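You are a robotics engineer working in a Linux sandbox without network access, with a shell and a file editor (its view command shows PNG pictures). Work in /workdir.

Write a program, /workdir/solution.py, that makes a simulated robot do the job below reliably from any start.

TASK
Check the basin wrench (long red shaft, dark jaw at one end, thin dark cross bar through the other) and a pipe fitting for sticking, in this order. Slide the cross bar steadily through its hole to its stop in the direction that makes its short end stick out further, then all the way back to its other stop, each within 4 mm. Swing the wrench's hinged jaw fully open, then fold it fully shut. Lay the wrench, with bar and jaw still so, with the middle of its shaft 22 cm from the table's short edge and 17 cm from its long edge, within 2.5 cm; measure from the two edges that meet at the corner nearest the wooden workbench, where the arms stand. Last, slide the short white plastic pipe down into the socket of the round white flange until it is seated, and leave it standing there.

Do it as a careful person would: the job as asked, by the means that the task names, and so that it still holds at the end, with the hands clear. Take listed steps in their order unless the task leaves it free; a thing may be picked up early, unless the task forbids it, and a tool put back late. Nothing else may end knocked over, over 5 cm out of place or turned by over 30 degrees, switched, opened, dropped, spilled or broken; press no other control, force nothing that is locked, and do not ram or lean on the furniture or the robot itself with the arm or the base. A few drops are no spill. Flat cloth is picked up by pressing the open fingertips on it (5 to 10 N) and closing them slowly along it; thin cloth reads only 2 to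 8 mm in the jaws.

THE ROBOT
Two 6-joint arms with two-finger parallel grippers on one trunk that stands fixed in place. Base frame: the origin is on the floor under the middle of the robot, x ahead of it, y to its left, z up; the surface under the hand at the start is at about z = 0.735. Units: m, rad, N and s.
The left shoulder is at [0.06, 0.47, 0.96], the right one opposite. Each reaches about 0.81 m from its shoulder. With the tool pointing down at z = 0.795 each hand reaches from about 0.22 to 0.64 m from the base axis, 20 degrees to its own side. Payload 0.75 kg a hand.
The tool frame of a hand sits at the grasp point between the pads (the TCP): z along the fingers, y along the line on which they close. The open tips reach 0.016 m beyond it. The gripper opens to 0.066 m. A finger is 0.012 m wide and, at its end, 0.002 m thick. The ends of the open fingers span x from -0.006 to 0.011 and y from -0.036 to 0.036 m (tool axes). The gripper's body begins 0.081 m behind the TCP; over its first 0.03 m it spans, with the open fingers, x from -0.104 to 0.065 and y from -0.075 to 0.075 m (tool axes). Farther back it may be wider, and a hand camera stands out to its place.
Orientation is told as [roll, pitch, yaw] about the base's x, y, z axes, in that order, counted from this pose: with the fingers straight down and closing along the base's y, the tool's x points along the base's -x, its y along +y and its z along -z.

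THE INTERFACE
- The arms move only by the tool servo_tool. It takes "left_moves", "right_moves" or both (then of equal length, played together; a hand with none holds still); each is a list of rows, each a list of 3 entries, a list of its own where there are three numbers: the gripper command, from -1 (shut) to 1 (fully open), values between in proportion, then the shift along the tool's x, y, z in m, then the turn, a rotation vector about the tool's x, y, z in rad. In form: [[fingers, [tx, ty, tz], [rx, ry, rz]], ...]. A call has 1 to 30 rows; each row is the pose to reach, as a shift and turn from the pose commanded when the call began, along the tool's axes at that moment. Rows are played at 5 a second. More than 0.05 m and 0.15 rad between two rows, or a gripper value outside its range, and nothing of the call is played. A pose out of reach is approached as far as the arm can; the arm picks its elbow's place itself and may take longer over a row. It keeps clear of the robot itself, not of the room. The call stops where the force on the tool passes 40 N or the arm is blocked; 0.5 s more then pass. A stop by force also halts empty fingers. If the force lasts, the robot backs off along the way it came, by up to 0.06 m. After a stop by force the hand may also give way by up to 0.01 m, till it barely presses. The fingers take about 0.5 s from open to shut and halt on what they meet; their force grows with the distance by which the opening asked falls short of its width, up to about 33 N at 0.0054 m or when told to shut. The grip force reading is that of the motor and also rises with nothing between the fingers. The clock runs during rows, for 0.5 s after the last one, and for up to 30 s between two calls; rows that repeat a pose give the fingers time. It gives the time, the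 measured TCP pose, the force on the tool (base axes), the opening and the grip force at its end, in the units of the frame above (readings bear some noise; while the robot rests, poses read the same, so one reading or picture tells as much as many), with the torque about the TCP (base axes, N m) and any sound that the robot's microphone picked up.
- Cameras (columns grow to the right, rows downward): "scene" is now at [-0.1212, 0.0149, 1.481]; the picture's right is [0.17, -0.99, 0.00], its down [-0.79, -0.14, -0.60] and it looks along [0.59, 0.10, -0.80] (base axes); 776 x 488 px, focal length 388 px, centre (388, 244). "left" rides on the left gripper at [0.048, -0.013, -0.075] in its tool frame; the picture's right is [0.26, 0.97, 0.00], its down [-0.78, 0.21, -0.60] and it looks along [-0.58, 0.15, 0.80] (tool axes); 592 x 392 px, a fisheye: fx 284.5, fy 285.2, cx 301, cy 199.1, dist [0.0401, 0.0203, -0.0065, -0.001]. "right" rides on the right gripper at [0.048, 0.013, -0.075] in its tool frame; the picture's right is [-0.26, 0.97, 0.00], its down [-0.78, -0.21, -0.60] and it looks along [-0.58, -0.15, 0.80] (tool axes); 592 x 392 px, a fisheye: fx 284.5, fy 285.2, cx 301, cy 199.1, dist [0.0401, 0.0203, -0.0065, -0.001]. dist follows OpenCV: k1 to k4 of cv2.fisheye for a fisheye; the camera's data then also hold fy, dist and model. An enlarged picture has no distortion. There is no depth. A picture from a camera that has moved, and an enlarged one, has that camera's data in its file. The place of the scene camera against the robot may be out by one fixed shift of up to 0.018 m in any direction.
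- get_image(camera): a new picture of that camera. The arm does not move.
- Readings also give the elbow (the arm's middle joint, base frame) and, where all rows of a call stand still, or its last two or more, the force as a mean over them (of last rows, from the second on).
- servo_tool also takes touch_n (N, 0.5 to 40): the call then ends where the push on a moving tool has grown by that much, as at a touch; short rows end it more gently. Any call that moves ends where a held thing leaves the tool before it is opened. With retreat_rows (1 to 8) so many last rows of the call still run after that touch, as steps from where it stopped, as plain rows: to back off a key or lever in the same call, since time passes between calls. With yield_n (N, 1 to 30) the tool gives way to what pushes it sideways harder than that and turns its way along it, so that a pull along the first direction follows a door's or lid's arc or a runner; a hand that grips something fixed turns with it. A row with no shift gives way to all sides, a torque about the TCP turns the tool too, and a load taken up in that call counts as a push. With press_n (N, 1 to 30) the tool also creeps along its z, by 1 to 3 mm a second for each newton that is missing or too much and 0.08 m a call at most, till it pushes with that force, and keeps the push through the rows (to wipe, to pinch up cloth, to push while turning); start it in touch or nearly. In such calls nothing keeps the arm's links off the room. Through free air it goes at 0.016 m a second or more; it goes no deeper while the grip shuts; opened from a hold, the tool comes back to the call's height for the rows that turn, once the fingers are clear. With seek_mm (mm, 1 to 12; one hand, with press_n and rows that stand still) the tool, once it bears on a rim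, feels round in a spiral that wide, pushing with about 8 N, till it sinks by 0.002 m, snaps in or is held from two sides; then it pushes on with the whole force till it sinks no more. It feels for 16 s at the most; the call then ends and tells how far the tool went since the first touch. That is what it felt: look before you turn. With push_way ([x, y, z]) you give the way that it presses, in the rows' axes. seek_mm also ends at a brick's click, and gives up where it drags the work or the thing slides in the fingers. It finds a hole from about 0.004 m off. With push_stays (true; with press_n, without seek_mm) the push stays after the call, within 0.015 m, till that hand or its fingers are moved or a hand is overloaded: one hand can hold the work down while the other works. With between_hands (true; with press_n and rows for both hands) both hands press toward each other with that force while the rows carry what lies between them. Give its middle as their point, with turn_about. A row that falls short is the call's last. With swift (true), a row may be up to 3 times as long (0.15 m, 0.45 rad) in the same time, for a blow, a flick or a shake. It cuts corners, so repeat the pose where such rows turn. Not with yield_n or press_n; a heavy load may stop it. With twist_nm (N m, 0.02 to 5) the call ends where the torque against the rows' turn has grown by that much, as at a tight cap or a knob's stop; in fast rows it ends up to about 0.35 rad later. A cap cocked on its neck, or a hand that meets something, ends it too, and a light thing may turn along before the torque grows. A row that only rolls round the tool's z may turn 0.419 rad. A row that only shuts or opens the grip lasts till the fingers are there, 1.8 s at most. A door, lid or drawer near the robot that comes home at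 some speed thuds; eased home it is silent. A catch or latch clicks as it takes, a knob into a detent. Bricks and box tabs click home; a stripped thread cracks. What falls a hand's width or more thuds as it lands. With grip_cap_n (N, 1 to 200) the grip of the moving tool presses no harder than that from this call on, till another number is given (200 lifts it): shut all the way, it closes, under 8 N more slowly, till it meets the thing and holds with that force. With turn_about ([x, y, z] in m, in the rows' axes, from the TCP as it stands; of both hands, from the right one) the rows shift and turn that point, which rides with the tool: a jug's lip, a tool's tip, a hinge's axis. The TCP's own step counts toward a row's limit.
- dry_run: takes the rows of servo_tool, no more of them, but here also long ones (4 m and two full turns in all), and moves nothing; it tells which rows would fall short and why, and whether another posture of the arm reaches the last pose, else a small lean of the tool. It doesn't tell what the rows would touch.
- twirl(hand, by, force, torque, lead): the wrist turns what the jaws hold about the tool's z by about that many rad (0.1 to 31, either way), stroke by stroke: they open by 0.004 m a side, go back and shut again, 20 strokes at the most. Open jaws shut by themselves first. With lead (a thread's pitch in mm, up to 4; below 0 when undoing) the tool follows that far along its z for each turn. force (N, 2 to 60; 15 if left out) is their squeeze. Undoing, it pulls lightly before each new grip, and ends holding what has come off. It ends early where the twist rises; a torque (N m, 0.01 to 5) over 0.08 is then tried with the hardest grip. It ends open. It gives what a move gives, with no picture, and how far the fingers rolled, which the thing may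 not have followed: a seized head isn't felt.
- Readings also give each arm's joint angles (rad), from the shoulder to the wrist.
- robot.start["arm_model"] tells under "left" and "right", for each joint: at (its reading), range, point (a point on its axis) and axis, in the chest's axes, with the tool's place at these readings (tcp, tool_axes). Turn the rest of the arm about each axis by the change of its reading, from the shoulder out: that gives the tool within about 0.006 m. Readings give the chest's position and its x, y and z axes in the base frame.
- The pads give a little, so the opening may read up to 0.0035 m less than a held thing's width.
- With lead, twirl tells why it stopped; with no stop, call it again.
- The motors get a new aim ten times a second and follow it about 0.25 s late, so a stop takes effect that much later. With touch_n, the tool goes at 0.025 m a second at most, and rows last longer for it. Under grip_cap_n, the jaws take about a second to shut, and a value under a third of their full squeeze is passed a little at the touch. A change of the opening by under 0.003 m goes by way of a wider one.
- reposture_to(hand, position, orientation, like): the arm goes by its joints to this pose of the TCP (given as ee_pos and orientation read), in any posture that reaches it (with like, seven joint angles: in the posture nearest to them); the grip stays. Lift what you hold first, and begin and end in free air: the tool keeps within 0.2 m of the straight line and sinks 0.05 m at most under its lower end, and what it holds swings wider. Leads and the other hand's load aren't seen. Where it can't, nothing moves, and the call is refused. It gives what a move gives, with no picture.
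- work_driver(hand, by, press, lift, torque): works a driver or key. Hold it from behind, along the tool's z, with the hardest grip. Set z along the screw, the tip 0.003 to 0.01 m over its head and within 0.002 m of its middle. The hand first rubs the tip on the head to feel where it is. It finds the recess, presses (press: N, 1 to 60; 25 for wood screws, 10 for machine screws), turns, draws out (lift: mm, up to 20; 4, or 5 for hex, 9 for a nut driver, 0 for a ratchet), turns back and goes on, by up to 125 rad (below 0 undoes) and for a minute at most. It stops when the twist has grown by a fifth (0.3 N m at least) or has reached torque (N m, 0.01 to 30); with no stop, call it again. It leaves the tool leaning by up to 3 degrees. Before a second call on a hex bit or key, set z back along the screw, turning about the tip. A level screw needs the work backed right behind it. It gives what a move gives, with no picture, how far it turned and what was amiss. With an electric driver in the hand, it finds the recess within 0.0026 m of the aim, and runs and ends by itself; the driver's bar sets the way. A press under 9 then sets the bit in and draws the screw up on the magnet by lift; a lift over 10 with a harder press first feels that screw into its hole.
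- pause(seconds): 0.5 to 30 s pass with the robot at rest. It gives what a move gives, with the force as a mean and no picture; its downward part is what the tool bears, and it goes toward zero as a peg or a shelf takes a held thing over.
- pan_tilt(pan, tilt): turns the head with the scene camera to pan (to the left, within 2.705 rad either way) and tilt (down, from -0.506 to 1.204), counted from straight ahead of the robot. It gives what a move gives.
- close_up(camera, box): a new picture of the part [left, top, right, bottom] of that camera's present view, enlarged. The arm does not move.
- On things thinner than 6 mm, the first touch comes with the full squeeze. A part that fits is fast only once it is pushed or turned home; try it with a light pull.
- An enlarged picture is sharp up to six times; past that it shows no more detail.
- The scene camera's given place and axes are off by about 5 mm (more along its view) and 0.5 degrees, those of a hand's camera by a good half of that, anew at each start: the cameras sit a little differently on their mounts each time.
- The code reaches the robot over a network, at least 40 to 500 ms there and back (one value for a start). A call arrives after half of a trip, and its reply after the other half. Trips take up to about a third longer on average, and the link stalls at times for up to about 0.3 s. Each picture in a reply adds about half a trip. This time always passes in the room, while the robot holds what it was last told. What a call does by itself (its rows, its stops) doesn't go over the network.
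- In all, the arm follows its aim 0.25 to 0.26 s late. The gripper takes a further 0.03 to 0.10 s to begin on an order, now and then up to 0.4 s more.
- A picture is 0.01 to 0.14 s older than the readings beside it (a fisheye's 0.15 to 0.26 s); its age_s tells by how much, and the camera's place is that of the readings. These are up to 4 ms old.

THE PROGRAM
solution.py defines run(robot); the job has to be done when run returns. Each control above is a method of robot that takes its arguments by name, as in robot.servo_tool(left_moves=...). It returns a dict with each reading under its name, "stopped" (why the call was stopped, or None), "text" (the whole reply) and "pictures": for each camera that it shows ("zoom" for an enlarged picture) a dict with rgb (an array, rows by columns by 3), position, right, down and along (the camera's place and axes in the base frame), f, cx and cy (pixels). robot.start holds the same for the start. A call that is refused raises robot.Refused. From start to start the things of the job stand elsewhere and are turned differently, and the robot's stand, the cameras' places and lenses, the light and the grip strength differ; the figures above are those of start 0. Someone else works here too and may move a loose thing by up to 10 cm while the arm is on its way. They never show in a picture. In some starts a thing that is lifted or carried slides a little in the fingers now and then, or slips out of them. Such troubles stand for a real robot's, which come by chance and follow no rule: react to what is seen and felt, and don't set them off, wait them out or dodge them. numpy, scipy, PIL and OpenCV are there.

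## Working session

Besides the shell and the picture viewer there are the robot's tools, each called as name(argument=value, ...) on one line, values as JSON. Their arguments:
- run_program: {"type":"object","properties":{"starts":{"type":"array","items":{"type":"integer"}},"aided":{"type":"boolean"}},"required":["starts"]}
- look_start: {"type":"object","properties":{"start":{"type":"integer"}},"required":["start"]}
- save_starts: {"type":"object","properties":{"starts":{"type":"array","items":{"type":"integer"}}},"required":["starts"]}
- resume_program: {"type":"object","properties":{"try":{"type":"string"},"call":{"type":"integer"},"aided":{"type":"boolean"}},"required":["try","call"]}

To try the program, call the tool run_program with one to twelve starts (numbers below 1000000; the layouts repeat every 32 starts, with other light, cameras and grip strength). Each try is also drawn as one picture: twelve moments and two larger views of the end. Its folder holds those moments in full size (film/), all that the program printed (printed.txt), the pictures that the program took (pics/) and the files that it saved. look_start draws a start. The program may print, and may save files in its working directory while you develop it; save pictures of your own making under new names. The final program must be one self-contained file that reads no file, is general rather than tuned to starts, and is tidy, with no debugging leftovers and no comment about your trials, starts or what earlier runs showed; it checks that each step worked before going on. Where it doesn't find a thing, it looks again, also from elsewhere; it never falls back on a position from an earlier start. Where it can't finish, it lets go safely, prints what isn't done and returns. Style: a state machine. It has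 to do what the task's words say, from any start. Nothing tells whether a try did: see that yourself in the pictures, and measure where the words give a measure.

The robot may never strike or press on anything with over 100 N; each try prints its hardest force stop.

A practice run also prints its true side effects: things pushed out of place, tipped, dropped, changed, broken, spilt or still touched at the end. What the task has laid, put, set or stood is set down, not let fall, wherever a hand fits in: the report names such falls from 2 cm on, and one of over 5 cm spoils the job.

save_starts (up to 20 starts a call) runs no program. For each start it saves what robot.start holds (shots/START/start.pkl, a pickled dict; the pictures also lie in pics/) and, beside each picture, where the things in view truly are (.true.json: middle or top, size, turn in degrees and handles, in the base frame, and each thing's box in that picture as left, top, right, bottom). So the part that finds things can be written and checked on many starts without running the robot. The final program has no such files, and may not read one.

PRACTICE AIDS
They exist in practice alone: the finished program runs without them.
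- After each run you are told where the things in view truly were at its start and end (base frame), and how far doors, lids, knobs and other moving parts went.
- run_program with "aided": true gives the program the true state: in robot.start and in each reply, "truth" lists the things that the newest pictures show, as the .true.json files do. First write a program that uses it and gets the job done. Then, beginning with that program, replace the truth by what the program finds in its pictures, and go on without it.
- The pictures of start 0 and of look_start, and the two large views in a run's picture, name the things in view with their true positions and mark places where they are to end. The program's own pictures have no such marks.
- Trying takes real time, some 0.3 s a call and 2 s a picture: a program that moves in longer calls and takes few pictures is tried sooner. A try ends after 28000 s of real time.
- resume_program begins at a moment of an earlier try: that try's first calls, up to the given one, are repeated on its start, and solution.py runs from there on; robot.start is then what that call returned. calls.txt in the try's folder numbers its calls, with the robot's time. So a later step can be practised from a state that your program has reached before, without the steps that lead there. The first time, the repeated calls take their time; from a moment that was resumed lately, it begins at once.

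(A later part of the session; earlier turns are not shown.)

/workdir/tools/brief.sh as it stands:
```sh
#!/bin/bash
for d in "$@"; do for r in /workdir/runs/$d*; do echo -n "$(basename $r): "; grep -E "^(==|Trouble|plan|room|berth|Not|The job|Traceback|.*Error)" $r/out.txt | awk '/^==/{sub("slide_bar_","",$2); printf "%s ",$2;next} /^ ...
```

run_program(starts=[64,70,73,78,89,69,92,72,74,65,76,77], aided=true)

```text
start 64: the program ran to its end; ended at 391 s after 178 calls; force stops 0; side effects: none; picture: runs/045_start64/film.png
truly, at the start (base frame, m): wrench cross bar middle [0.262, -0.024, 0.744], slid to 0.008 (shut 0.0, open 0.03); wrench jaw middle [0.481, 0.143, 0.746], turned to 0.2 degrees (shut 0.0, open 60.0); basin wrench middle [0.373, 0.048, 0.745], turned 46.0 degrees; white pipe stub middle [0.425, -0.033, 0.746], turned -32.0 degrees; socket flange middle [0.511, 0.027, 0.751], turned -45.0 degrees; bagged supply tube middle [0.379, 0.251, 0.745], turned 43.0 degrees; brad box middle [0.604, 0.318, 0.746], turned 108.0 degrees; large roller wheel middle [0.537, 0.104, 0.747], turned to 0.7 degrees (shut 0.0, open 360.0); solder spool middle [0.681, 0.29, 0.756], turned 5.0 degrees; spline roller middle [0.625, 0.1, 0.747], turned -3.0 degrees; torpedo level middle [0.683, 0.199, 0.747], turned 136.0 degrees; rubber eraser block middle [0.552, -0.177, 0.747], turned 35.0 degrees; square key middle [0.58, -0.175, 0.742], turned -56.0 degrees; rubber stopper middle [0.574, -0.202, 0.746], turned 45.0 degrees; large screwdriver middle [0.639, 0.158, 0.748], turned 153.0 degrees
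truly, at the end (base frame, m): wrench cross bar middle [0.432, -0.091, 0.744], slid to 0.0004 (shut 0.0, open 0.03); wrench jaw middle [0.368, 0.178, 0.746], turned to 0.1 degrees (shut 0.0, open 60.0); basin wrench middle [0.415, 0.041, 0.745], turned 114.0 degrees; white pipe stub middle [0.511, 0.025, 0.796], turned 109.0 degrees; socket flange middle [0.511, 0.025, 0.751], turned -45.0 degrees; bagged supply tube middle [0.379, 0.251, 0.745], turned 43.0 degrees
truly, parts that move: wrench cross bar slides from 0 (shut) to 30 (open) mm: 8 at the start, -0 to 30 on the way, 0.4 at the end; wrench jaw turns from 0 (shut) to 60 (open) degrees: 0.2 at the start, -0 to 60 on the way, 0.1 at the end; large roller wheel turns from 0 (shut) to 360 (open) degrees: 0.7 at the start, 0.7 to 0.7 on the way, 0.7 at the end; small roller wheel turns from 0 (shut) to 360 (open) degrees: 0.4 at the start, 0.4 to 0.4 on the way, 0.4 at the end; left tool box latch turns from 0 (shut) to 100 (open) degrees: 84 at the start, 84 to 84 on the way, 84 at the end
The job is done.

start 70: the program ran to its end; ended at 381 s after 160 calls; force stops 0; side effects: none; picture: runs/045_start70/film.png
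truly, at the start (base frame, m): wrench cross bar middle [0.255, 0.068, 0.744], slid to 0.008 (shut 0.0, open 0.03); wrench jaw middle [0.473, 0.234, 0.746], turned to 0.2 degrees (shut 0.0, open 60.0); basin wrench middle [0.365, 0.139, 0.745], turned 46.0 degrees; white pipe stub middle [0.414, -0.104, 0.746], turned 50.0 degrees; socket flange middle [0.47, 0.03, 0.751], turned -49.0 degrees; bagged supply tube middle [0.379, 0.251, 0.745], turned 43.0 degrees; brad box middle [0.604, 0.318, 0.746], turned 108.0 degrees; large roller wheel middle [0.537, 0.104, 0.747], turned to 0.7 degrees (shut 0.0, open 360.0); solder spool middle [0.681, 0.29, 0.756], turned 5.0 degrees; rubber stopper middle [0.574, -0.202, 0.746], turned 45.0 degrees; midget wrench pouch middle [0.622, 0.021, 0.738], turned 44.0 degrees; steel coupler middle [0.604, -0.176, 0.744], turned 45.0 degrees; spline roller middle [0.625, 0.1, 0.747], turned -3.0 degrees; large socket middle [0.637, -0.143, 0.748], turned 45.0 degrees; torpedo level middle [0.683, 0.199, 0.747], turned 136.0 degrees
truly, at the end (base frame, m): wrench cross bar middle [0.335, -0.064, 0.744], slid to 0.0001 (shut 0.0, open 0.03); wrench jaw middle [0.47, 0.177, 0.746], turned to -0.0 degrees (shut 0.0, open 60.0); basin wrench middle [0.412, 0.045, 0.745], turned 71.0 degrees; folding table top [0.778, -0.141, 0.735], turned -45.0 degrees; white pipe stub middle [0.481, 0.04, 0.796], turned -9.0 degrees; socket flange middle [0.481, 0.04, 0.751], turned -51.0 degrees; bagged supply tube middle [0.379, 0.251, 0.745], turned 43.0 degrees
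truly, parts that move: wrench cross bar slides from 0 (shut) to 30 (open) mm: 8 at the start, -0 to 30 on the way, 0.1 at the end; wrench jaw turns from 0 (shut) to 60 (open) degrees: 0.2 at the start, 0 to 60 on the way, -0 at the end; large roller wheel turns from 0 (shut) to 360 (open) degrees: 0.7 at the start, 0.7 to 0.7 on the way, 0.7 at the end; small roller wheel turns from 0 (shut) to 360 (open) degrees: 0.4 at the start, 0.4 to 0.4 on the way, 0.4 at the end
The job is done.

start 73: the program ran to its end; ended at 415 s after 177 calls; force stops 0; side effects: none; picture: runs/045_start73/film.png
truly, at the start (base frame, m): wrench cross bar middle [0.279, 0.003, 0.744], slid to 0.008 (shut 0.0, open 0.03); wrench jaw middle [0.498, 0.17, 0.746], turned to 0.2 degrees (shut 0.0, open 60.0); basin wrench middle [0.39, 0.075, 0.745], turned 46.0 degrees; white pipe stub middle [0.388, -0.086, 0.746], turned -31.0 degrees; socket flange middle [0.495, -0.028, 0.751], turned 36.0 degrees; bagged supply tube middle [0.379, 0.251, 0.745], turned 43.0 degrees; brad box middle [0.604, 0.318, 0.746], turned 108.0 degrees; large roller wheel middle [0.537, 0.104, 0.747], turned to 0.7 degrees (shut 0.0, open 360.0); rubber eraser block middle [0.552, -0.177, 0.747], turned 35.0 degrees; square key middle [0.58, -0.175, 0.742], turned -56.0 degrees; solder spool middle [0.681, 0.29, 0.756], turned 5.0 degrees; rubber stopper middle [0.574, -0.202, 0.746], turned 45.0 degrees; spline roller middle [0.625, 0.1, 0.747], turned -3.0 degrees; carpenter pencil middle [0.604, -0.139, 0.741], turned 27.0 degrees; brass slug middle [0.6, -0.156, 0.741], turned 45.0 degrees; torpedo level middle [0.683, 0.199, 0.747], turned 136.0 degrees
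truly, at the end (base frame, m): wrench cross bar middle [0.282, 0.044, 0.744], slid to 0.0004 (shut 0.0, open 0.03); wrench jaw middle [0.558, 0.05, 0.746], turned to 0.0 degrees (shut 0.0, open 60.0); basin wrench middle [0.415, 0.033, 0.745], turned 12.0 degrees; white pipe stub middle [0.5, -0.025, 0.796], turned -67.0 degrees; socket flange middle [0.5, -0.025, 0.751], turned 34.0 degrees; bagged supply tube middle [0.379, 0.251, 0.745], turned 43.0 degrees
truly, parts that move: wrench cross bar slides from 0 (shut) to 30 (open) mm: 8 at the start, -0 to 30 on the way, 0.4 at the end; wrench jaw turns from 0 (shut) to 60 (open) degrees: 0.2 at the start, -0 to 60 on the way, 0 at the end; large roller wheel turns from 0 (shut) to 360 (open) degrees: 0.7 at the start, 0.7 to 0.7 on the way, 0.7 at the end; small roller wheel turns from 0 (shut) to 360 (open) degrees: 0.4 at the start, 0.4 to 0.4 on the way, 0.4 at the end; left tool box latch turns from 0 (shut) to 100 (open) degrees: 84 at the start, 84 to 84 on the way, 84 at the end
The job is done.

start 78: the program ran to its end; ended at 394 s after 183 calls; force stops 0; side effects: none; picture: runs/045_start78/film.png
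truly, at the start (base frame, m): wrench cross bar middle [0.267, 0.042, 0.744], slid to 0.008 (shut 0.0, open 0.03); wrench jaw middle [0.486, 0.209, 0.746], turned to 0.2 degrees (shut 0.0, open 60.0); basin wrench middle [0.378, 0.113, 0.745], turned 46.0 degrees; white pipe stub middle [0.325, -0.073, 0.746], turned 134.0 degrees; socket flange middle [0.449, 0.015, 0.751], turned 45.0 degrees; bagged supply tube middle [0.379, 0.251, 0.745], turned 43.0 degrees; large roller wheel middle [0.537, 0.104, 0.747], turned to 0.7 degrees (shut 0.0, open 360.0); rubber eraser block middle [0.552, -0.177, 0.747], turned 35.0 degrees; square key middle [0.58, -0.175, 0.742], turned -56.0 degrees; rubber stopper middle [0.574, -0.202, 0.746], turned 45.0 degrees; carpenter pencil middle [0.604, -0.139, 0.741], turned 27.0 degrees; brad box middle [0.604, 0.317, 0.746], turned 108.0 degrees; brass slug middle [0.6, -0.157, 0.741], turned 45.0 degrees; midget wrench pouch middle [0.622, 0.021, 0.738], turned 44.0 degrees; steel coupler middle [0.604, -0.177, 0.744], turned 45.0 degrees; rubber washer middle [0.623, -0.156, 0.74], turned 45.0 degrees
truly, at the end (base frame, m): wrench cross bar middle [0.283, 0.057, 0.744], slid to 0.0001 (shut 0.0, open 0.03); wrench jaw middle [0.559, 0.054, 0.746], turned to -0.0 degrees (shut 0.0, open 60.0); basin wrench middle [0.415, 0.041, 0.745], turned 10.0 degrees; white pipe stub middle [0.448, -0.017, 0.796], turned -66.0 degrees; socket flange middle [0.448, -0.017, 0.751], turned 47.0 degrees; bagged supply tube middle [0.38, 0.252, 0.745], turned 43.0 degrees
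truly, parts that move: wrench cross bar slides from 0 (shut) to 30 (open) mm: 8 at the start, -0 to 30 on the way, 0.1 at the end; wrench jaw turns from 0 (shut) to 60 (open) degrees: 0.2 at the start, -0 to 60 on the way, -0 at the end; large roller wheel turns from 0 (shut) to 360 (open) degrees: 0.7 at the start, 0.7 to 0.7 on the way, 0.7 at the end; small roller wheel turns from 0 (shut) to 360 (open) degrees: 0.4 at the start, 0.4 to 0.4 on the way, 0.4 at the end; left tool box latch turns from 0 (shut) to 100 (open) degrees: 84 at the start, 84 to 84 on the way, 84 at the end
The job is done.

start 89: the program ran to its end; ended at 380 s after 161 calls; force stops 0; side effects: none; picture: runs/045_start89/film.png
truly, at the start (base frame, m): wrench cross bar middle [0.267, 0.055, 0.744], slid to 0.008 (shut 0.0, open 0.03); wrench jaw middle [0.486, 0.222, 0.746], turned to 0.2 degrees (shut 0.0, open 60.0); basin wrench middle [0.377, 0.127, 0.745], turned 46.0 degrees; white pipe stub middle [0.403, -0.055, 0.746], turned 77.0 degrees; socket flange middle [0.511, 0.026, 0.751], turned -45.0 degrees; bagged supply tube middle [0.379, 0.251, 0.745], turned 43.0 degrees; brad box middle [0.604, 0.317, 0.746], turned 108.0 degrees; solder spool middle [0.681, 0.29, 0.756], turned 5.0 degrees; large roller wheel middle [0.537, 0.104, 0.747], turned to 0.7 degrees (shut 0.0, open 360.0); torpedo level middle [0.683, 0.198, 0.747], turned 136.0 degrees; spline roller middle [0.625, 0.099, 0.747], turned -3.0 degrees; square key middle [0.58, -0.175, 0.742], turned -56.0 degrees; large screwdriver middle [0.639, 0.158, 0.748], turned 153.0 degrees; rubber stopper middle [0.574, -0.202, 0.746], turned 45.0 degrees; bagged drain plug middle [0.765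, 0.209, 0.775], turned -45.0 degrees; carpenter pencil middle [0.604, -0.139, 0.741], turned 27.0 degrees
truly, at the end (base frame, m): wrench cross bar middle [0.299, -0.021, 0.744], slid to 0.0 (shut 0.0, open 0.03); wrench jaw middle [0.518, 0.148, 0.746], turned to -0.0 degrees (shut 0.0, open 60.0); basin wrench middle [0.413, 0.049, 0.745], turned 49.0 degrees; folding table top [0.778, -0.141, 0.735], turned -45.0 degrees; white pipe stub middle [0.51, 0.026, 0.796], turned -29.0 degrees; socket flange middle [0.51, 0.026, 0.751], turned -46.0 degrees; bagged supply tube middle [0.379, 0.251, 0.745], turned 43.0 degrees
truly, parts that move: wrench cross bar slides from 0 (shut) to 30 (open) mm: 8 at the start, -0 to 30 on the way, 0 at the end; wrench jaw turns from 0 (shut) to 60 (open) degrees: 0.2 at the start, -0 to 60 on the way, -0 at the end; large roller wheel turns from 0 (shut) to 360 (open) degrees: 0.7 at the start, 0.7 to 0.7 on the way, 0.7 at the end; small roller wheel turns from 0 (shut) to 360 (open) degrees: 0.4 at the start, 0.4 to 0.4 on the way, 0.4 at the end; left tool box latch turns from 0 (shut) to 100 (open) degrees: 84 at the start, 84 to 84 on the way, 84 at the end
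The job is done.

start 69: the program ran to its end; ended at 425 s after 189 calls; force stops 0; side effects: none; picture: runs/045_start69/film.png
truly, at the start (base frame, m): wrench cross bar middle [0.248, -0.08, 0.744], slid to 0.008 (shut 0.0, open 0.03); wrench jaw middle [0.52, -0.117, 0.746], turned to 0.2 degrees (shut 0.0, open 60.0); basin wrench middle [0.376, -0.108, 0.745], turned 1.0 degrees; white pipe stub middle [0.252, -0.333, 0.746], turned -4.0 degrees; socket flange middle [0.38, -0.293, 0.751], turned -90.0 degrees; bagged supply tube middle [0.445, -0.041, 0.745], turned -2.0 degrees; midget wrench pouch middle [0.455, -0.375, 0.738], turned -1.0 degrees; amber screwdriver middle [0.399, -0.454, 0.751], turned -179.0 degrees; spline roller middle [0.512, -0.322, 0.747], turned -48.0 degrees; small socket middle [0.502, -0.45, 0.75], turned 0.0 degrees; large roller wheel middle [0.453, -0.256, 0.747], turned to 0.7 degrees (shut 0.0, open 360.0); half-inch wrench middle [0.458, -0.467, 0.741], turned 0.0 degrees; thin wrench middle [0.455, -0.479, 0.745], turned -4.0 degrees; medium wrench middle [0.459, -0.492, 0.742], turned 0.0 degrees; small wrench middle [0.529, -0.449, 0.741], turned 0.0 degrees; carpenter pencil middle [0.329, -0.475, 0.741], turned -18.0 degrees
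truly, at the end (base frame, m): wrench cross bar middle [0.199, -0.195, 0.744], slid to 0.0006 (shut 0.0, open 0.03); wrench jaw middle [0.476, -0.2, 0.746], turned to -0.0 degrees (shut 0.0, open 60.0); basin wrench middle [0.332, -0.211, 0.745], turned 10.0 degrees; folding table top [0.45, -0.6, 0.735], turned -90.0 degrees; white pipe stub middle [0.379, -0.29, 0.796], turned 42.0 degrees; socket flange middle [0.379, -0.291, 0.751], turned -91.0 degrees; left tool box latch middle [0.207, -0.785, 0.924], turned to 84.0 degrees (shut 0.0, open 100.0); steel coupler middle [0.302, -0.502, 0.744], turned 0.0 degrees; large socket middle [0.349, -0.501, 0.748], turned 0.0 degrees; rubber stopper middle [0.263, -0.499, 0.746], turned 0.0 degrees; wooden dowel middle [0.292, -0.591, 0.741], turned -2.0 degrees; pocket screwdriver middle [0.333, -0.607, 0.744], turned -4.0 degrees; parts dish middle [0.322, -0.765, 0.83], turned 1.0 degrees; green cap middle [0.273, -0.619, 0.744], turned 0.0 degrees; rubber washer middle [0.33, -0.5, 0.74], turned 0.0 degrees; steel ferrule middle [0.345, -0.596, 0.742], turned 0.0 degrees
truly, parts that move: wrench cross bar slides from 0 (shut) to 30 (open) mm: 8 at the start, -0 to 30 on the way, 0.6 at the end; wrench jaw turns from 0 (shut) to 60 (open) degrees: 0.2 at the start, -0 to 60 on the way, -0 at the end; large roller wheel turns from 0 (shut) to 360 (open) degrees: 0.7 at the start, 0.7 to 0.7 on the way, 0.7 at the end; left tool box latch turns from 0 (shut) to 100 (open) degrees: 84 at the start, 84 to 84 on the way, 84 at the end; small roller wheel turns from 0 (shut) to 360 (open) degrees: 0.4 at the start, 0.4 to 0.4 on the way, 0.4 at the end
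Trouble: the basin wrench is not where it was
The job is done.

start 92: the program ran to its end; ended at 513 s after 278 calls; force stops 7, the hardest at 45 N; side effects: none; picture: runs/045_start92/film.png
truly, at the start (base frame, m): wrench cross bar middle [0.298, 0.47, 0.744], slid to 0.008 (shut 0.0, open 0.03); wrench jaw middle [0.571, 0.433, 0.746], turned to 0.2 degrees (shut 0.0, open 60.0); basin wrench middle [0.426, 0.442, 0.745], turned 1.0 degrees; folding table top [0.55, -0.05, 0.735], turned -90.0 degrees; white pipe stub middle [0.297, 0.299, 0.746], turned -49.0 degrees; socket flange middle [0.461, 0.283, 0.751], turned -166.0 degrees; rubber stopper middle [0.363, 0.051, 0.746], turned 0.0 degrees; rubber eraser block middle [0.365, 0.084, 0.747], turned -10.0 degrees; square key middle [0.386, 0.066, 0.742], turned -101.0 degrees; steel coupler middle [0.402, 0.048, 0.744], turned 0.0 degrees; dark nut middle [0.398, 0.067, 0.741], turned 0.0 degrees; wooden dowel middle [0.392, -0.041, 0.741], turned -2.0 degrees; green cap middle [0.374, -0.069, 0.744], turned 0.0 degrees; brass slug middle [0.414, 0.065, 0.741], turned 0.0 degrees; rubber washer middle [0.43, 0.05, 0.74], turned 0.0 degrees; pocket screwdriver middle [0.433, -0.057, 0.744], turned -4.0 degrees
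truly, at the end (base frame, m): wrench cross bar middle [0.343, 0.227, 0.744], slid to 0.0012 (shut 0.0, open 0.03); wrench jaw middle [0.477, 0.469, 0.746], turned to 1.7 degrees (shut 0.0, open 60.0); basin wrench middle [0.419, 0.337, 0.745], turned 71.0 degrees; folding table top [0.55, -0.05, 0.735], turned -90.0 degrees; white pipe stub middle [0.462, 0.279, 0.796], turned 82.0 degrees; socket flange middle [0.462, 0.279, 0.751], turned -167.0 degrees; right tool box latch middle [0.307, -0.53, 0.924], turned to 84.0 degrees (shut 0.0, open 100.0); braided connector middle [0.427, -0.444, 0.816], turned -90.0 degrees; copper pipe middle [0.449, -0.469, 0.803], turned 4.0 degrees; oil tin cap middle [0.442, -0.59, 0.787], turned 100.0 degrees; hand cleaner jar middle [0.486, -0.522, 0.791], turned 119.0 degrees; tool box middle [0.477, -0.382, 0.834], turned -90.0 degrees; cutting oil tin middle [0.477, -0.584, 0.787], turned 100.0 degrees; primer can cap middle [0.556, -0.495, 0.856], turned 0.0 degrees; ferrule pack middle [0.467, -0.424, 0.801], turned -102.0 degrees; brass plug middle [0.461, -0.489, 0.77], turned 0.0 degrees
truly, parts that move: wrench cross bar slides from 0 (shut) to 30 (open) mm: 8 at the start, -0 to 30 on the way, 1.2 at the end; wrench jaw turns from 0 (shut) to 60 (open) degrees: 0.2 at the start, -0 to 60 on the way, 1.7 at the end; right tool box latch turns from 0 (shut) to 100 (open) degrees: 84 at the start, 84 to 84 on the way, 84 at the end; left tool box latch turns from 0 (shut) to 100 (open) degrees: 84 at the start, 84 to 84 on the way, 84 at the end; large roller wheel turns from 0 (shut) to 360 (open) degrees: 0.7 at the start, 0.7 to 0.7 on the way, 0.7 at the end; small roller wheel turns from 0 (shut) to 360 (open)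 degrees: 0.4 at the start, 0.4 to 0.4 on the way, 0.4 at the end
Trouble: the left arm was stopped: stopped in row 3 (left hand): the force on the tool passed its limit at 43 N (the readings are from after the stop); the commanded pose is now the measured one
Trouble: the left arm was stopped: stopped in row 7 (left hand): the force on the tool passed its limit at 40 N (the readings are from after the stop); the commanded pose is now the measured one
Trouble: the left arm was stopped: stopped in row 3 (left hand): the force on the tool passed its limit at 45 N (the readings are from after the stop); the commanded pose is now the measured one
Trouble: the left arm was stopped: stopped in row 1 (left hand): the force on the tool passed its limit at 40 N (the readings are from after the stop); the commanded pose is now the measured one
Trouble: the left arm was stopped: stopped in row 3 (left hand): the force on the tool passed its limit at 40 N (the readings are from after the stop); the commanded pose is now the measured one
Trouble: the left arm was stopped: stopped in row 3 (left hand): the force on the tool passed its limit at 40 N (the readings are from after the stop); the commanded pose is now the measured one
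Trouble: the left arm was stopped: stopped in row 3 (left hand): the force on the tool passed its limit at 42 N (the readings are from after the stop); the commanded pose is now the measured one
The job is done.

start 72: the program ran to its end; ended at 363 s after 160 calls; force stops 0; side effects: none; picture: runs/045_start72/film.png
truly, at the start (base frame, m): wrench cross bar middle [0.275, 0.003, 0.744], slid to 0.008 (shut 0.0, open 0.03); wrench jaw middle [0.494, 0.17, 0.746], turned to 0.2 degrees (shut 0.0, open 60.0); basin wrench middle [0.386, 0.075, 0.745], turned 46.0 degrees; white pipe stub middle [0.456, -0.203, 0.746], turned 134.0 degrees; socket flange middle [0.462, 0.018, 0.751], turned 44.0 degrees; bagged supply tube middle [0.379, 0.251, 0.745], turned 43.0 degrees; large roller wheel middle [0.537, 0.104, 0.747], turned to 0.7 degrees (shut 0.0, open 360.0); brad box middle [0.604, 0.317, 0.746], turned 108.0 degrees; rubber eraser block middle [0.552, -0.177, 0.747], turned 35.0 degrees; spline roller middle [0.625, 0.099, 0.747], turned -3.0 degrees; square key middle [0.58, -0.175, 0.742], turned -56.0 degrees; rubber stopper middle [0.574, -0.202, 0.746], turned 45.0 degrees; solder spool middle [0.681, 0.29, 0.756], turned 5.0 degrees
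truly, at the end (base frame, m): wrench cross bar middle [0.306, -0.043, 0.744], slid to 0.0005 (shut 0.0, open 0.03); wrench jaw middle [0.494, 0.16, 0.746], turned to 0.3 degrees (shut 0.0, open 60.0); basin wrench middle [0.407, 0.045, 0.745], turned 58.0 degrees; white pipe stub middle [0.466, 0.02, 0.796], turned 161.0 degrees; socket flange middle [0.466, 0.02, 0.751], turned 44.0 degrees; bagged supply tube middle [0.379, 0.251, 0.745], turned 43.0 degrees
truly, parts that move: wrench cross bar slides from 0 (shut) to 30 (open) mm: 8 at the start, -0 to 30 on the way, 0.5 at the end; wrench jaw turns from 0 (shut) to 60 (open) degrees: 0.2 at the start, -0 to 60 on the way, 0.3 at the end; large roller wheel turns from 0 (shut) to 360 (open) degrees: 0.7 at the start, 0.7 to 0.7 on the way, 0.7 at the end; small roller wheel turns from 0 (shut) to 360 (open) degrees: 0.4 at the start, 0.4 to 0.4 on the way, 0.4 at the end
The job is done.

start 74: the program ran to its end; ended at 419 s after 184 calls; force stops 0; side effects: none; picture: runs/045_start74/film.png
truly, at the start (base frame, m): wrench cross bar middle [0.323, 0.077, 0.744], slid to 0.008 (shut 0.0, open 0.03); wrench jaw middle [0.542, 0.244, 0.746], turned to 0.2 degrees (shut 0.0, open 60.0); basin wrench middle [0.433, 0.149, 0.745], turned 46.0 degrees; white pipe stub middle [0.3, -0.055, 0.746], turned -35.0 degrees; socket flange middle [0.451, -0.003, 0.751], turned 16.0 degrees; bagged supply tube middle [0.379, 0.251, 0.745], turned 43.0 degrees; large roller wheel middle [0.536, 0.103, 0.747], turned to 0.8 degrees (shut 0.0, open 360.0); rubber eraser block middle [0.552, -0.177, 0.747], turned 35.0 degrees; square key middle [0.58, -0.175, 0.742], turned -56.0 degrees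; brad box middle [0.604, 0.317, 0.746], turned 108.0 degrees; rubber stopper middle [0.574, -0.202, 0.746], turned 45.0 degrees; carpenter pencil middle [0.604, -0.139, 0.741], turned 27.0 degrees; brass slug middle [0.6, -0.157, 0.741], turned 45.0 degrees; steel coupler middle [0.604, -0.177, 0.744], turned 45.0 degrees; midget wrench pouch middle [0.622, 0.021, 0.738], turned 44.0 degrees; rubber washer middle [0.623, -0.156, 0.74], turned 45.0 degrees
truly, at the end (base frame, m): wrench cross bar middle [0.274, 0.044, 0.744], slid to 0.0005 (shut 0.0, open 0.03); wrench jaw middle [0.55, 0.051, 0.746], turned to -0.0 degrees (shut 0.0, open 60.0); basin wrench middle [0.407, 0.034, 0.745], turned 12.0 degrees; folding table top [0.778, -0.141, 0.735], turned -45.0 degrees; white pipe stub middle [0.483, -0.099, 0.796], turned 94.0 degrees; socket flange middle [0.483, -0.098, 0.751], turned 17.0 degrees; bagged supply tube middle [0.377, 0.253, 0.745], turned 42.0 degrees
truly, parts that move: wrench cross bar slides from 0 (shut) to 30 (open) mm: 8 at the start, -0 to 30 on the way, 0.5 at the end; wrench jaw turns from 0 (shut) to 60 (open) degrees: 0.2 at the start, -0 to 60 on the way, -0 at the end; large roller wheel turns from 0 (shut) to 360 (open) degrees: 0.8 at the start, 0.8 to 0.8 on the way, 0.8 at the end; small roller wheel turns from 0 (shut) to 360 (open) degrees: 0.1 at the start, 0.1 to 0.1 on the way, 0.1 at the end; left tool box latch turns from 0 (shut) to 100 (open) degrees: 84 at the start, 84 to 84 on the way, 84 at the end
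The job is done.

start 65: the program ran to its end; ended at 379 s after 174 calls; force stops 0; side effects: none; picture: runs/045_start65/film.png
truly, at the start (base frame, m): wrench cross bar middle [0.243, 0.091, 0.744], slid to 0.008 (shut 0.0, open 0.03); wrench jaw middle [0.461, 0.258, 0.746], turned to 0.2 degrees (shut 0.0, open 60.0); basin wrench middle [0.353, 0.162, 0.745], turned 46.0 degrees; white pipe stub middle [0.358, -0.076, 0.746], turned 89.0 degrees; socket flange middle [0.419, 0.059, 0.751], turned 163.0 degrees; rubber eraser block middle [0.517, -0.142, 0.747], turned 35.0 degrees; large roller wheel middle [0.501, 0.14, 0.747], turned to 0.7 degrees (shut 0.0, open 360.0); bagged supply tube middle [0.344, 0.286, 0.745], turned 43.0 degrees; square key middle [0.544, -0.14, 0.742], turned -56.0 degrees; dark nut middle [0.552, -0.13, 0.741], turned 45.0 degrees; carpenter pencil middle [0.569, -0.103, 0.741], turned 27.0 degrees; rubber stopper middle [0.539, -0.167, 0.746], turned 45.0 degrees; brass slug middle [0.565, -0.121, 0.741], turned 45.0 degrees; brad box middle [0.569, 0.353, 0.746], turned 108.0 degrees; midget wrench pouch middle [0.587, 0.057, 0.738], turned 44.0 degrees; steel coupler middle [0.569, -0.141, 0.744], turned 45.0 degrees
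truly, at the end (base frame, m): wrench cross bar middle [0.274, -0.013, 0.744], slid to 0.0 (shut 0.0, open 0.03); wrench jaw middle [0.462, 0.19, 0.746], turned to 0.1 degrees (shut 0.0, open 60.0); basin wrench middle [0.375, 0.075, 0.745], turned 58.0 degrees; folding table top [0.743, -0.106, 0.735], turned -45.0 degrees; white pipe stub middle [0.434, 0.041, 0.796], turned 8.0 degrees; socket flange middle [0.434, 0.041, 0.751], turned 163.0 degrees; bagged supply tube middle [0.344, 0.286, 0.745], turned 43.0 degrees; brad box middle [0.569, 0.353, 0.746], turned 108.0 degrees
truly, parts that move: wrench cross bar slides from 0 (shut) to 30 (open) mm: 8 at the start, -0 to 30 on the way, 0 at the end; wrench jaw turns from 0 (shut) to 60 (open) degrees: 0.2 at the start, -0 to 60 on the way, 0.1 at the end; large roller wheel turns from 0 (shut) to 360 (open) degrees: 0.7 at the start, 0.7 to 0.7 on the way, 0.7 at the end; left tool box latch turns from 0 (shut) to 100 (open) degrees: 84 at the start, 84 to 84 on the way, 84 at the end; small roller wheel turns from 0 (shut) to 360 (open) degrees: 0.4 at the start, 0.4 to 0.4 on the way, 0.4 at the end
The job is done.

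start 76: the program ran to its end; ended at 380 s after 176 calls; force stops 0; side effects: none; picture: runs/045_start76/film.png
truly, at the start (base frame, m): wrench cross bar middle [0.241, 0.063, 0.744], slid to 0.008 (shut 0.0, open 0.03); wrench jaw middle [0.46, 0.229, 0.746], turned to 0.2 degrees (shut 0.0, open 60.0); basin wrench middle [0.352, 0.134, 0.745], turned 46.0 degrees; white pipe stub middle [0.351, -0.069, 0.746], turned 53.0 degrees; socket flange middle [0.501, -0.068, 0.751], turned -131.0 degrees; bagged supply tube middle [0.379, 0.251, 0.745], turned 43.0 degrees; brad box middle [0.604, 0.317, 0.746], turned 108.0 degrees; large roller wheel middle [0.537, 0.104, 0.747], turned to 0.7 degrees (shut 0.0, open 360.0); rubber eraser block middle [0.552, -0.177, 0.747], turned 35.0 degrees; solder spool middle [0.681, 0.29, 0.756], turned 5.0 degrees; square key middle [0.58, -0.175, 0.742], turned -56.0 degrees; midget wrench pouch middle [0.622, 0.021, 0.738], turned 44.0 degrees; carpenter pencil middle [0.604, -0.139, 0.741], turned 27.0 degrees; rubber stopper middle [0.574, -0.202, 0.746], turned 45.0 degrees; steel coupler middle [0.604, -0.177, 0.744], turned 45.0 degrees; torpedo level middle [0.683, 0.198, 0.747], turned 136.0 degrees
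truly, at the end (base frame, m): wrench cross bar middle [0.281, 0.04, 0.744], slid to 0.0004 (shut 0.0, open 0.03); wrench jaw middle [0.557, 0.056, 0.746], turned to -0.0 degrees (shut 0.0, open 60.0); basin wrench middle [0.415, 0.034, 0.745], turned 14.0 degrees; white pipe stub middle [0.502, -0.067, 0.796], turned -72.0 degrees; socket flange middle [0.502, -0.067, 0.751], turned -130.0 degrees; bagged supply tube middle [0.379, 0.251, 0.745], turned 43.0 degrees
truly, parts that move: wrench cross bar slides from 0 (shut) to 30 (open) mm: 8 at the start, -0 to 30 on the way, 0.4 at the end; wrench jaw turns from 0 (shut) to 60 (open) degrees: 0.2 at the start, 0 to 60 on the way, -0 at the end; large roller wheel turns from 0 (shut) to 360 (open) degrees: 0.7 at the start, 0.7 to 0.7 on the way, 0.7 at the end; small roller wheel turns from 0 (shut) to 360 (open) degrees: 0.4 at the start, 0.4 to 0.4 on the way, 0.4 at the end; left tool box latch turns from 0 (shut) to 100 (open) degrees: 84 at the start, 84 to 84 on the way, 84 at the end
The job is done.

start 77: the program ran to its end; ended at 387 s after 157 calls; force stops 0; side effects: none; picture: runs/045_start77/film.png
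truly, at the start (base frame, m): wrench cross bar middle [0.231, 0.023, 0.744], slid to 0.008 (shut 0.0, open 0.03); wrench jaw middle [0.45, 0.19, 0.746], turned to 0.2 degrees (shut 0.0, open 60.0); basin wrench middle [0.342, 0.095, 0.745], turned 46.0 degrees; white pipe stub middle [0.438, -0.064, 0.746], turned -138.0 degrees; socket flange middle [0.438, 0.072, 0.751], turned 30.0 degrees; brad box middle [0.569, 0.353, 0.746], turned 108.0 degrees; bagged supply tube middle [0.344, 0.286, 0.745], turned 43.0 degrees; solder spool middle [0.645, 0.325, 0.756], turned 5.0 degrees; rubber eraser block middle [0.517, -0.142, 0.747], turned 35.0 degrees; large roller wheel middle [0.501, 0.14, 0.747], turned to 0.7 degrees (shut 0.0, open 360.0); torpedo level middle [0.647, 0.234, 0.747], turned 136.0 degrees; square key middle [0.544, -0.14, 0.742], turned -56.0 degrees; dark nut middle [0.552, -0.13, 0.741], turned 45.0 degrees; rubber stopper middle [0.539, -0.167, 0.746], turned 45.0 degrees; carpenter pencil middle [0.569, -0.103, 0.741], turned 27.0 degrees; brass slug middle [0.565, -0.121, 0.741], turned 45.0 degrees
truly, at the end (base frame, m): wrench cross bar middle [0.368, -0.064, 0.744], slid to 0.0003 (shut 0.0, open 0.03); wrench jaw middle [0.358, 0.213, 0.746], turned to 0.6 degrees (shut 0.0, open 60.0); basin wrench middle [0.377, 0.07, 0.745], turned 103.0 degrees; folding table top [0.743, -0.106, 0.735], turned -45.0 degrees; white pipe stub middle [0.438, 0.071, 0.796], turned 150.0 degrees; socket flange middle [0.438, 0.071, 0.751], turned 29.0 degrees; bagged supply tube middle [0.344, 0.286, 0.745], turned 43.0 degrees; left tool box latch middle [0.701, -0.408, 0.924], turned to 84.0 degrees (shut 0.0, open 100.0)
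truly, parts that move: wrench cross bar slides from 0 (shut) to 30 (open) mm: 8 at the start, -0 to 30 on the way, 0.3 at the end; wrench jaw turns from 0 (shut) to 60 (open) degrees: 0.2 at the start, -0 to 60 on the way, 0.6 at the end; large roller wheel turns from 0 (shut) to 360 (open) degrees: 0.7 at the start, 0.7 to 0.7 on the way, 0.7 at the end; left tool box latch turns from 0 (shut) to 100 (open) degrees: 84 at the start, 84 to 84 on the way, 84 at the end; small roller wheel turns from 0 (shut) to 360 (open) degrees: 0.4 at the start, 0.4 to 0.4 on the way, 0.4 at the end
The job is done.
```

```bash
cd /workdir; tools/brief.sh 045_; cut -c1-200 runs/045_start92/out.txt | grep -v "^   \(track\|parts\|find\|depth\)" | sed -n 1,140p
```

```text
045_start64:  out (b 0.0r) back (b 0.0r) swing_jaw (b 0.12l) lay_wrench [berth 2.11] (w 0.4l) (b 0.21l) check_wrench survey seat_pipe (w 0.74r) find_socket enter_socket push_home check_all <The job is done.> 
045_start65:  out (b 0.08l) back (b 0.03l) swing_jaw (b 0.0l) lay_wrench [berth 2.33] (f 0.23l) (b 0.15l) check_wrench survey seat_pipe (w 0.48l) find_socket enter_socket push_home check_all <The job is done.> 
045_start69:  out [room 3.44] (b 0.0r) (b 0.12r) back (b 0.02r) swing_jaw [room inf] (b 0.0r) (b 1.2r) <Trouble: the basin wrench is not where it was> recover survey swing_jaw (b 0.13r) lay_wrench [berth 2.79] (b 0.0r) check_wrench survey seat_pipe (w 1.48r) find_socket enter_socket push_home check_all <The job is done.> 
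045_start70:  out (b 0.09l) back (b 0.1l) swing_jaw (b 0.0l) lay_wrench [berth 1.04] (b 1.7l) check_wrench survey seat_pipe (w 1.76r) find_socket enter_socket push_home check_all <The job is done.> 
045_start72:  out (b 0.0r) back (b 0.02r) swing_jaw (b 0.12l) lay_wrench [berth 1.32] (b 2.2l) check_wrench survey seat_pipe (w 0.44r) find_socket enter_socket push_home check_all <The job is done.> 
045_start73:  out [room 10.19] (b 1.01l) (b 0.22l) back (b 1.4l) swing_jaw (b 0.0l) lay_wrench [berth 1.31] (b 0.3l) check_wrench survey seat_pipe (w 0.44r) find_socket enter_socket push_home check_all <The job is done.> 
045_start74:  out (b 0.38l) back (b 0.26l) swing_jaw (b 0.39l) lay_wrench [berth 2.49] (f 0.38r) (b 0.61l) check_wrench survey seat_pipe (w 0.48r) find_socket enter_socket push_home check_all <The job is done.> 
045_start76:  out (b 0.1l) back (b 0.22l) swing_jaw (b 0.0l) lay_wrench [berth 1.54] (b 0.36l) check_wrench survey seat_pipe (w 0.0r) seat_pipe (w 0.44r) find_socket enter_socket push_home check_all <The job is done.> 
045_start77:  out (b 0.0r) back (b 0.05r) swing_jaw (b 0.0l) lay_wrench [berth 0.69] (b 0.18l) check_wrench survey seat_pipe (w 4.65r) find_socket enter_socket push_home check_all <The job is done.> 
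045_start78:  out (b 0.2r) back (b 0.18l) swing_jaw (b 0.0l) lay_wrench [berth 2.79] (f 0.45l) (b 0.27l) check_wrench survey seat_pipe (w 0.47r) find_socket enter_socket push_home check_all <The job is done.> 
045_start89:  out (b 0.12l) back (b 0.14l) swing_jaw (b 0.0l) lay_wrench [berth 0.83] (b 0.22l) check_wrench survey seat_pipe (w 0.94r) find_socket enter_socket push_home check_all <The job is done.> 
045_start92:  out (b 0.1l) <Trouble: the left arm was stopped: stopped in row 3 (left hand): the force on the tool passed its limit at 43 > recover survey out (b 0.11l) <Trouble: the left arm was stopped: stopped in row 7 (left hand): the force on the tool passed its limit at 40 > recover survey out (b 0.34l) <Trouble: the left arm was stopped: stopped in row 3 (left hand): the force on the tool passed its limit at 45 > recover survey out (b 0.34l) <Trouble: the left arm was stopped: stopped in row 1 (left hand): the force on the tool passed its limit at 40 > recover survey out (b 0.7l) <Trouble: the left arm was stopped: stopped in row 3 (left hand): the force on the tool passed its limit at 40 > recover survey out (b 0.7l) <Trouble: the left arm was stopped: stopped in row 3 (left hand): the force on the tool passed its limit at 40 > recover survey out (b 0.3l) back (b 0.11l) <Trouble: the left arm was stopped: stopped in row 3 (left hand): the force on the tool passed its limit at 42 > recover survey back (b 0.12l) swing_jaw (b 0.34l) lay_wrench [berth 1.56] (b 0.0l) check_wrench survey seat_pipe (w 1.59l) find_socket enter_socket push_home check_all <The job is done.> 
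== set_up W 426,442,745 y1 t0 | 0.008 | 0.2 | P 297,299,746 y-49 t0 | F 461,283,751 y-166 t0
table [ 0.5639 -0.0544  0.735  -1.5526] 0.71 lift 0.0228 goal [0.4269 0.3332 0.735 ]
== calibrate W 426,442,745 y1 t0 | 0.008 | 0.2 | P 297,299,746 y-49 t0 | F 461,283,751 y-166 t0
calibrated left 7 545 True [ 0.    0.03  0.28 -4.1  -4.47 -7.93] [ 3.3 -2.9 -6.2] [-0.26  0.06 -0.02] 0.22
lined up left basin wrench [-10.9 -16.6   3.6  -4.4]
== survey W 426,442,745 y1 t0 | 0.008 | 0.2 | P 297,299,746 y-49 t0 | F 461,283,751 y-166 t0
== slide_bar_out W 426,442,745 y1 t0 | 0.008 | 0.2 | P 297,299,746 y-49 t0 | F 461,283,751 y-166 t0
plan basin wrench 1 0.1 left [ 18.  20. 136. -16.  29. -49.]
   down [ 0.6  0.3 -1.   0.4  5.2 -0.8]
   down [ 0.2 -0.1 -0.  -2.5  3.4 -4.4]
   down [-0.7  1.2  0.4  2.4  0.9  3.6]
   held 0.0088 [-0.3  0.9  0.4  2.2 -3.   0.7] W 427,442,745 y1 t0 | 0.0079 | 0.3 | P 297,299,746 y-49 t0 | F 461,283,751 y-166 t0
Trouble: the left arm was stopped: stopped in row 3 (left hand): the force on the tool passed its limit at 43 N (the readings are from after the stop); the commanded pose is now the measured one
== recover W 427,442,745 y1 t0 | 0.0079 | 0.3 | P 297,299,746 y-49 t0 | F 461,283,751 y-166 t0
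== survey W 427,442,745 y1 t0 | 0.0079 | 0.3 | P 297,299,746 y-49 t0 | F 461,283,751 y-166 t0
== slide_bar_out W 427,442,745 y1 t0 | 0.0079 | 0.3 | P 297,299,746 y-49 t0 | F 461,283,751 y-166 t0
plan basin wrench 1 0.11 left [ 17.  19. 136. -16.  29. 130.]
   down [ 0.   0.3 -0.1  1.4  1.9 -0.1]
   down [-0.2  0.3  1.  -0.2  4.2 -3.9]
   down [ 1.5 -0.3  1.5 -3.9 -4.5 -5.8]
   held 0.009 [ 0.9  0.3  1.   0.8 -6.4 -4.5] W 429,442,745 y2 t0 | 0.0075 | 1.2 | P 297,299,746 y-49 t0 | F 461,283,751 y-166 t0
Trouble: the left arm was stopped: stopped in row 7 (left hand): the force on the tool passed its limit at 40 N (the readings are from after the stop); the commanded pose is now the measured one
== recover W 429,442,745 y2 t2 | 0.0074 | 1.2 | P 297,299,746 y-49 t0 | F 461,283,751 y-166 t0
== survey W 429,442,745 y2 t0 | 0.0074 | 1.2 | P 297,299,746 y-49 t0 | F 461,283,751 y-166 t0
== slide_bar_out W 429,442,745 y2 t0 | 0.0074 | 1.2 | P 297,299,746 y-49 t0 | F 461,283,751 y-166 t0
plan basin wrench 1 0.34 left [  6.  18. 140.  23.  22. -97.]
   down [-2.2  0.2 -0.9  1.8  1.8  3. ]
   down [-0.8  0.4 -0.1  2.7  0.9 -1.8]
   down [-0.1 -0.3 -0.1 -5.  -3.5  0.2]
   held 0.0089 [ 0.4 -0.3 -0.2 -5.  -3.5  0.2] W 431,442,745 y2 t0 | 0.007 | 0.3 | P 297,299,746 y-49 t0 | F 461,283,751 y-166 t0
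Trouble: the left arm was stopped: stopped in row 3 (left hand): the force on the tool passed its limit at 45 N (the readings are from after the stop); the commanded pose is now the measured one
== recover W 432,442,745 y2 t0 | 0.007 | 0.3 | P 297,299,746 y-49 t0 | F 461,283,751 y-166 t0
== survey W 432,442,745 y2 t0 | 0.0065 | 0.3 | P 297,299,746 y-49 t0 | F 461,283,751 y-166 t0
== slide_bar_out W 432,442,745 y2 t0 | 0.0065 | 0.3 | P 297,299,746 y-49 t0 | F 461,283,751 y-166 t0
plan basin wrench 1 0.34 left [  4.  18. 140.  23.  22.  81.]
   down [-0.1 -0.4  0.2  0.8  7.1  3. ]
   down [-1.9  1.  -1.6 -0.5  8.   2.3]
   down [ 0.1 -0.4  0.1 -1.9 -4.7 -8.9]
Trouble: the left arm was stopped: stopped in row 1 (left hand): the force on the tool passed its limit at 40 N (the readings are from after the stop); the commanded pose is now the measured one
== recover W 432,442,745 y2 t0 | 0.0065 | 0.5 | P 297,299,746 y-49 t0 | F 461,283,751 y-166 t0
== survey W 432,443,745 y2 t0 | 0.0064 | 0.3 | P 297,299,746 y-49 t0 | F 461,283,751 y-166 t0
== slide_bar_out W 432,443,745 y2 t0 | 0.0064 | 0.3 | P 297,299,746 y-49 t0 | F 461,283,751 y-166 t0
plan basin wrench 1 0.7 left [ 18.  20. 135. -16.  30. -50.]
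   down [ 0.8 -0.1  0.8 -4.4 -2.3 -1.7]
   down [-0.8  0.2  0.6  2.7  4.5 -0. ]
   down [-1.   0.8  0.6  0.3  4.8 -4.3]
   held 0.009 [ 1.1  0.9  0.2 -1.9 -2.7 -2.7] W 435,443,745 y2 t0 | 0.0062 | 2.1 | P 297,299,746 y-49 t0 | F 461,283,751 y-166 t0
Trouble: the left arm was stopped: stopped in row 3 (left hand): the force on the tool passed its limit at 40 N (the readings are from after the stop); the commanded pose is now the measured one
== recover W 435,443,745 y2 t0 | 0.0062 | 2.1 | P 297,299,746 y-49 t0 | F 461,283,751 y-166 t0
== survey W 435,443,745 y2 t0 | 0.0062 | 2.1 | P 297,299,746 y-49 t0 | F 461,283,751 y-166 t0
== slide_bar_out W 435,443,745 y2 t0 | 0.0062 | 2.1 | P 297,299,746 y-49 t0 | F 461,283,751 y-166 t0
plan basin wrench 1 0.7 left [ 16.  20. 135. -16.  30. 129.]
   down [-1.7 -0.1 -0.3  2.1  8.3  1.2]
   down [-0.3  0.1  0.  -1.8  3.9 -3.9]
   down [-0.4  0.8  0.1  2.6 -0.8  2.6]
   held 0.009 [-0.1  0.6  0.   2.8 -0.8 -1.4] W 436,443,745 y2 t0 | 0.0061 | 1.7 | P 297,299,746 y-49 t0 | F 461,283,751 y-166 t0
Trouble: the left arm was stopped: stopped in row 3 (left hand): the force on the tool passed its limit at 40 N (the readings are from after the stop); the commanded pose is now the measured one
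== recover W 436,443,745 y2 t0 | 0.0061 | 1.6 | P 297,299,746 y-49 t0 | F 461,283,751 y-166 t0
== survey W 436,443,745 y2 t0 | 0.0061 | 1.6 | P 297,299,746 y-49 t0 | F 461,283,751 y-166 t0
== slide_bar_out W 436,443,745 y2 t0 | 0.0061 | 1.6 | P 297,299,746 y-49 t0 | F 461,283,751 y-166 t0
plan basin wrench 1 0.3 left [ 10.  21. 131.   4.  34. -75.]
   down [ 0.2 -0.8 -0.1  1.7 -0.6 -1.2]
   down [-0.7 -0.2 -0.4  2.1  4.6 -6.3]
   down [ 0.5  0.5  0.8  1.5 -2.1 -2.7]
   held 0.0094 [ 0.2  0.4  0.2  1.6  0.1 -0.6] W 438,444,745 y2 t1 | 0.0059 | 1.0 | P 297,299,746 y-49 t0 | F 461,283,751 y-166 t0
   stroke [  5.6   4.7  -1.    1.3 -19.5   9.1] 0.0093 W 442,440,746 y4 t2 | 0.03 | -0.0 | P 297,299,746 y-49 t0 | F 461,283,751 y-166 t0
== slide_bar_back W 442,440,745 y4 t0 | 0.03 | -0.0 | P 297,299,746 y-49 t0 | F 461,283,751 y-166 t0
plan basin wrench 1 0.11 left [ 17.  21. 133.  -0.  26. -62.]
   down [ 0.4 -0.3  0.3  2.7  1.8 -5.2]
   down [ 0.2 -0.1  1.1  0.7  2.3  0.7]
   down [-1.  -0.1  0.2  0.1  7.7  4.7]
   held 0.0092 [ 0.3  0.1  0.2 -0.7  0.2  4.3] W 444,441,745 y4 t0 | 0.0296 | 1.2 | P 297,299,746 y-49 t0 | F 461,283,751 y-166 t0
Trouble: the left arm was stopped: stopped in row 3 (left hand): the force on the tool passed its limit at 42 N (the readings are from after the stop); the commanded pose is now the measured one
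== recover W 444,441,745 y4 t0 | 0.0296 | 1.2 | P 297,299,746 y-49 t0 | F 461,283,751 y-166 t0
== survey W 444,441,745 y4 t0 | 0.0296 | 1.2 | P 297,299,746 y-49 t0 | F 461,283,751 y-166 t0
== slide_bar_back W 444,441,745 y4 t0 | 0.0296 | 1.2 | P 297,299,746 y-49 t0 | F 461,283,751 y-166 t0
plan basin wrench 1 0.12 left [ 15.  21. 133.   0.  26. 116.]
   down [ 0.2 -1.   1.8  0.7  0.5 -1.3]
   down [ 0.1 -0.1 -0.3 -0.1  3.7  2.4]
   down [ 0.8  0.4  1.  -0.1 -1.3  1.1]
   held 0.009 [0.9 1.1 0.2 1.1 1.3 1.2] W 445,441,745 y4 t0 | 0.0291 | 0.7 | P 297,299,746 y-49 t0 | F 461,283,751 y-166 t0
   stroke [  8.   -6.3  -0.1  -4.6 -24.6 -10.6] 0.009 W 452,446,745 y4 t0 | -0.0 | 0.6 | P 297,299,746 y-49 t0 | F 461,283,751 y-166 t0
== swing_jaw W 452,446,745 y4 t0 | 0.0 | 0.6 | P 297,299,746 y-49 t0 | F 461,283,751 y-166 t0
plan basin wrench 2 0.34 left [ -1.  54.  63.  13.  62. -92.]
   down [ 1.5  0.6  1.5  4.5 -1.  -4.2]
   down [-0.1 -0.8  0.1 -1.8 -2.6  0.7]
   down [-1.4 -0.5 -0.5 -1.5  4.7 -1.7]
   held 0.0265 [-0.7 -0.3 -0.4 -1.1  0.5  4.9] W 452,446,745 y4 t0 | 0.0 | 0.4 | P 297,299,746 y-49 t0 | F 461,283,751 y-166 t0
   stroke 0.0267 W 454,441,745 y7 t0 | 0.0 | 60.0 | P 297,299,746 y-49 t0 | F 461,283,751 y-166 t0
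   open True 61.0 W 454,441,745 y7 t0 | 0.0 | 60.0 | P 297,299,746 y-49 t0 | F 461,283,751 y-166 t0
   stroke 0.0265 W 453,449,745 y3 t0 | 0.0 | -0.0 | P 297,299,746 y-49 t0 | F 461,283,751 y-166 t0
== lay_wrench W 452,449,745 y3 t0 | 0.0 | -0.0 | P 297,299,746 y-49 t0 | F 461,283,751 y-166 t0
berth 1.56 [-4.  0.] 73.0
plan basin wrench 0 0.0 left [  1.  34. 105.   0.  41.   5.]
   down [-0.5  0.7 -0.8 -2.4  3.2  3.9]
   down [-0.1  0.5  1.  -2.8  0.3  2.8]
   down [-0.5  0.   0.7  2.6 -2.3  2.8]
   held 0.0165 [-0.5 -1.7  0.8  0.7 -2.8  1. ] W 452,448,745 y3 t0 | 0.0012 | -0.0 | P 297,299,746 y-49 t0 | F 461,283,751 y-166 t0
   lifted 0.046 [-0.3 -0.2 -2.  -1.9 -1.7  1.3] W 453,449,762 y3 t0 | 0.0012 | -0.0 | P 297,299,746 y-49 t0 | F 461,283,751 y-166 t0
   carried [-0.6  0.6 -0.6  3.2 -0.9 -6.5] 0.0165 W 418,339,790 y71 t1 | 0.0012 | -0.0 | P 297,299,746 y-49 t0 | F 461,283,751 y-166 t0
   set [ 0.7 -1.5  0.8 -1.2 -2.5 -3.9] W 419,337,745 y71 t0 | 0.0012 | 1.7 | P 297,299,746 y-49 t0 | F 461,283,751 y-166 t0
== check_wrench W 419,337,745 y71 t0 | 0.0012 | 1.7 | P 297,299,746 y-49 t0 | F 461,283,751 y-166 t0
off goal [-0.6 -0.5]
== survey W 419,337,745 y71 t0 | 0.0012 | 1.7 | P 297,299,746 y-49 t0 | F 461,283,751 y-166 t0
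== seat_pipe W 419,337,745 y71 t0 | 0.0012 | 1.7 | P 297,299,746 y-49 t0 | F 461,283,751 y-166 t0
plan white pipe 0 1.59 left [  41.   38.  103.  -12.   70. -177.]
   down [-1.2  0.6  0.3  6.3  6.8 -1.7]
   down [ 0.3  0.4  0.   0.1 -2.   2. ]
   down [0.  0.6 2.3 2.3 1.5 2. ]
   held 0.0206 [ 0.2 -0.4  0.7  0.5 -4.5  2.2] W 419,337,745 y71 t0 | 0.0012 | 1.7 | P 297,299,746 y-49 t2 | F 461,283,751 y-166 t0
== find_socket W 419,337,745 y71 t0 | 0.0012 | 1.7 | P 485,286,843 y-156 t91 | F 461,283,751 y-166 t0
   pipe [  0.3  -0.3   2.1   0.  -23.9] 0.91
   socket [-3.4 -1.5 -0.7] [0.97, 0.75]
   off [21.4  4.9 19.8]  P 483,286,841 y-140 t91 | F 461,283,751 y-166 t0
== enter_socket W 419,337,745 y71 t0 | 0.0012 | 1.7 | P 483,286,841 y-140 t91 | F 461,283,751 y-166 t0
   weave [-1.7 -0.5 -3.9]  P 473,284,815 y7 t77 | F 461,283,751 y-166 t0
== push_home W 419,337,745 y71 t0 | 0.0012 | 1.7 | P 473,284,815 y7 t77 | F 461,283,751 y-166 t0
   in [-0.6 -0.4 -0.7 -1.9  6.9 -4.1] W 419,337,745 y71 t0 | 0.0012 | 1.7 | P 459,280,806 y-149 t91 | F 460,281,751 y-166 t0
   in [  2.   -2.    1.   -0.1 -14.7  -9.1] W 419,337,745 y71 t0 | 0.0012 | 1.7 | P 461,279,796 y-157 t91 | F 462,279,751 y-167 t0
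   socket [ 3.6 -2.4  2.3] [0.99, 0.91]
== check_all W 419,337,745 y71 t0 | 0.0012 | 1.7 | P 462,279,796 y82 t90 | F 462,279,751 y-167 t0
   stands [469.4 273.9  -0.  -11.8   1.3] [0.89, 0.87, 0.97]
off goal [-0.5 -0.4]
The job is done.
```

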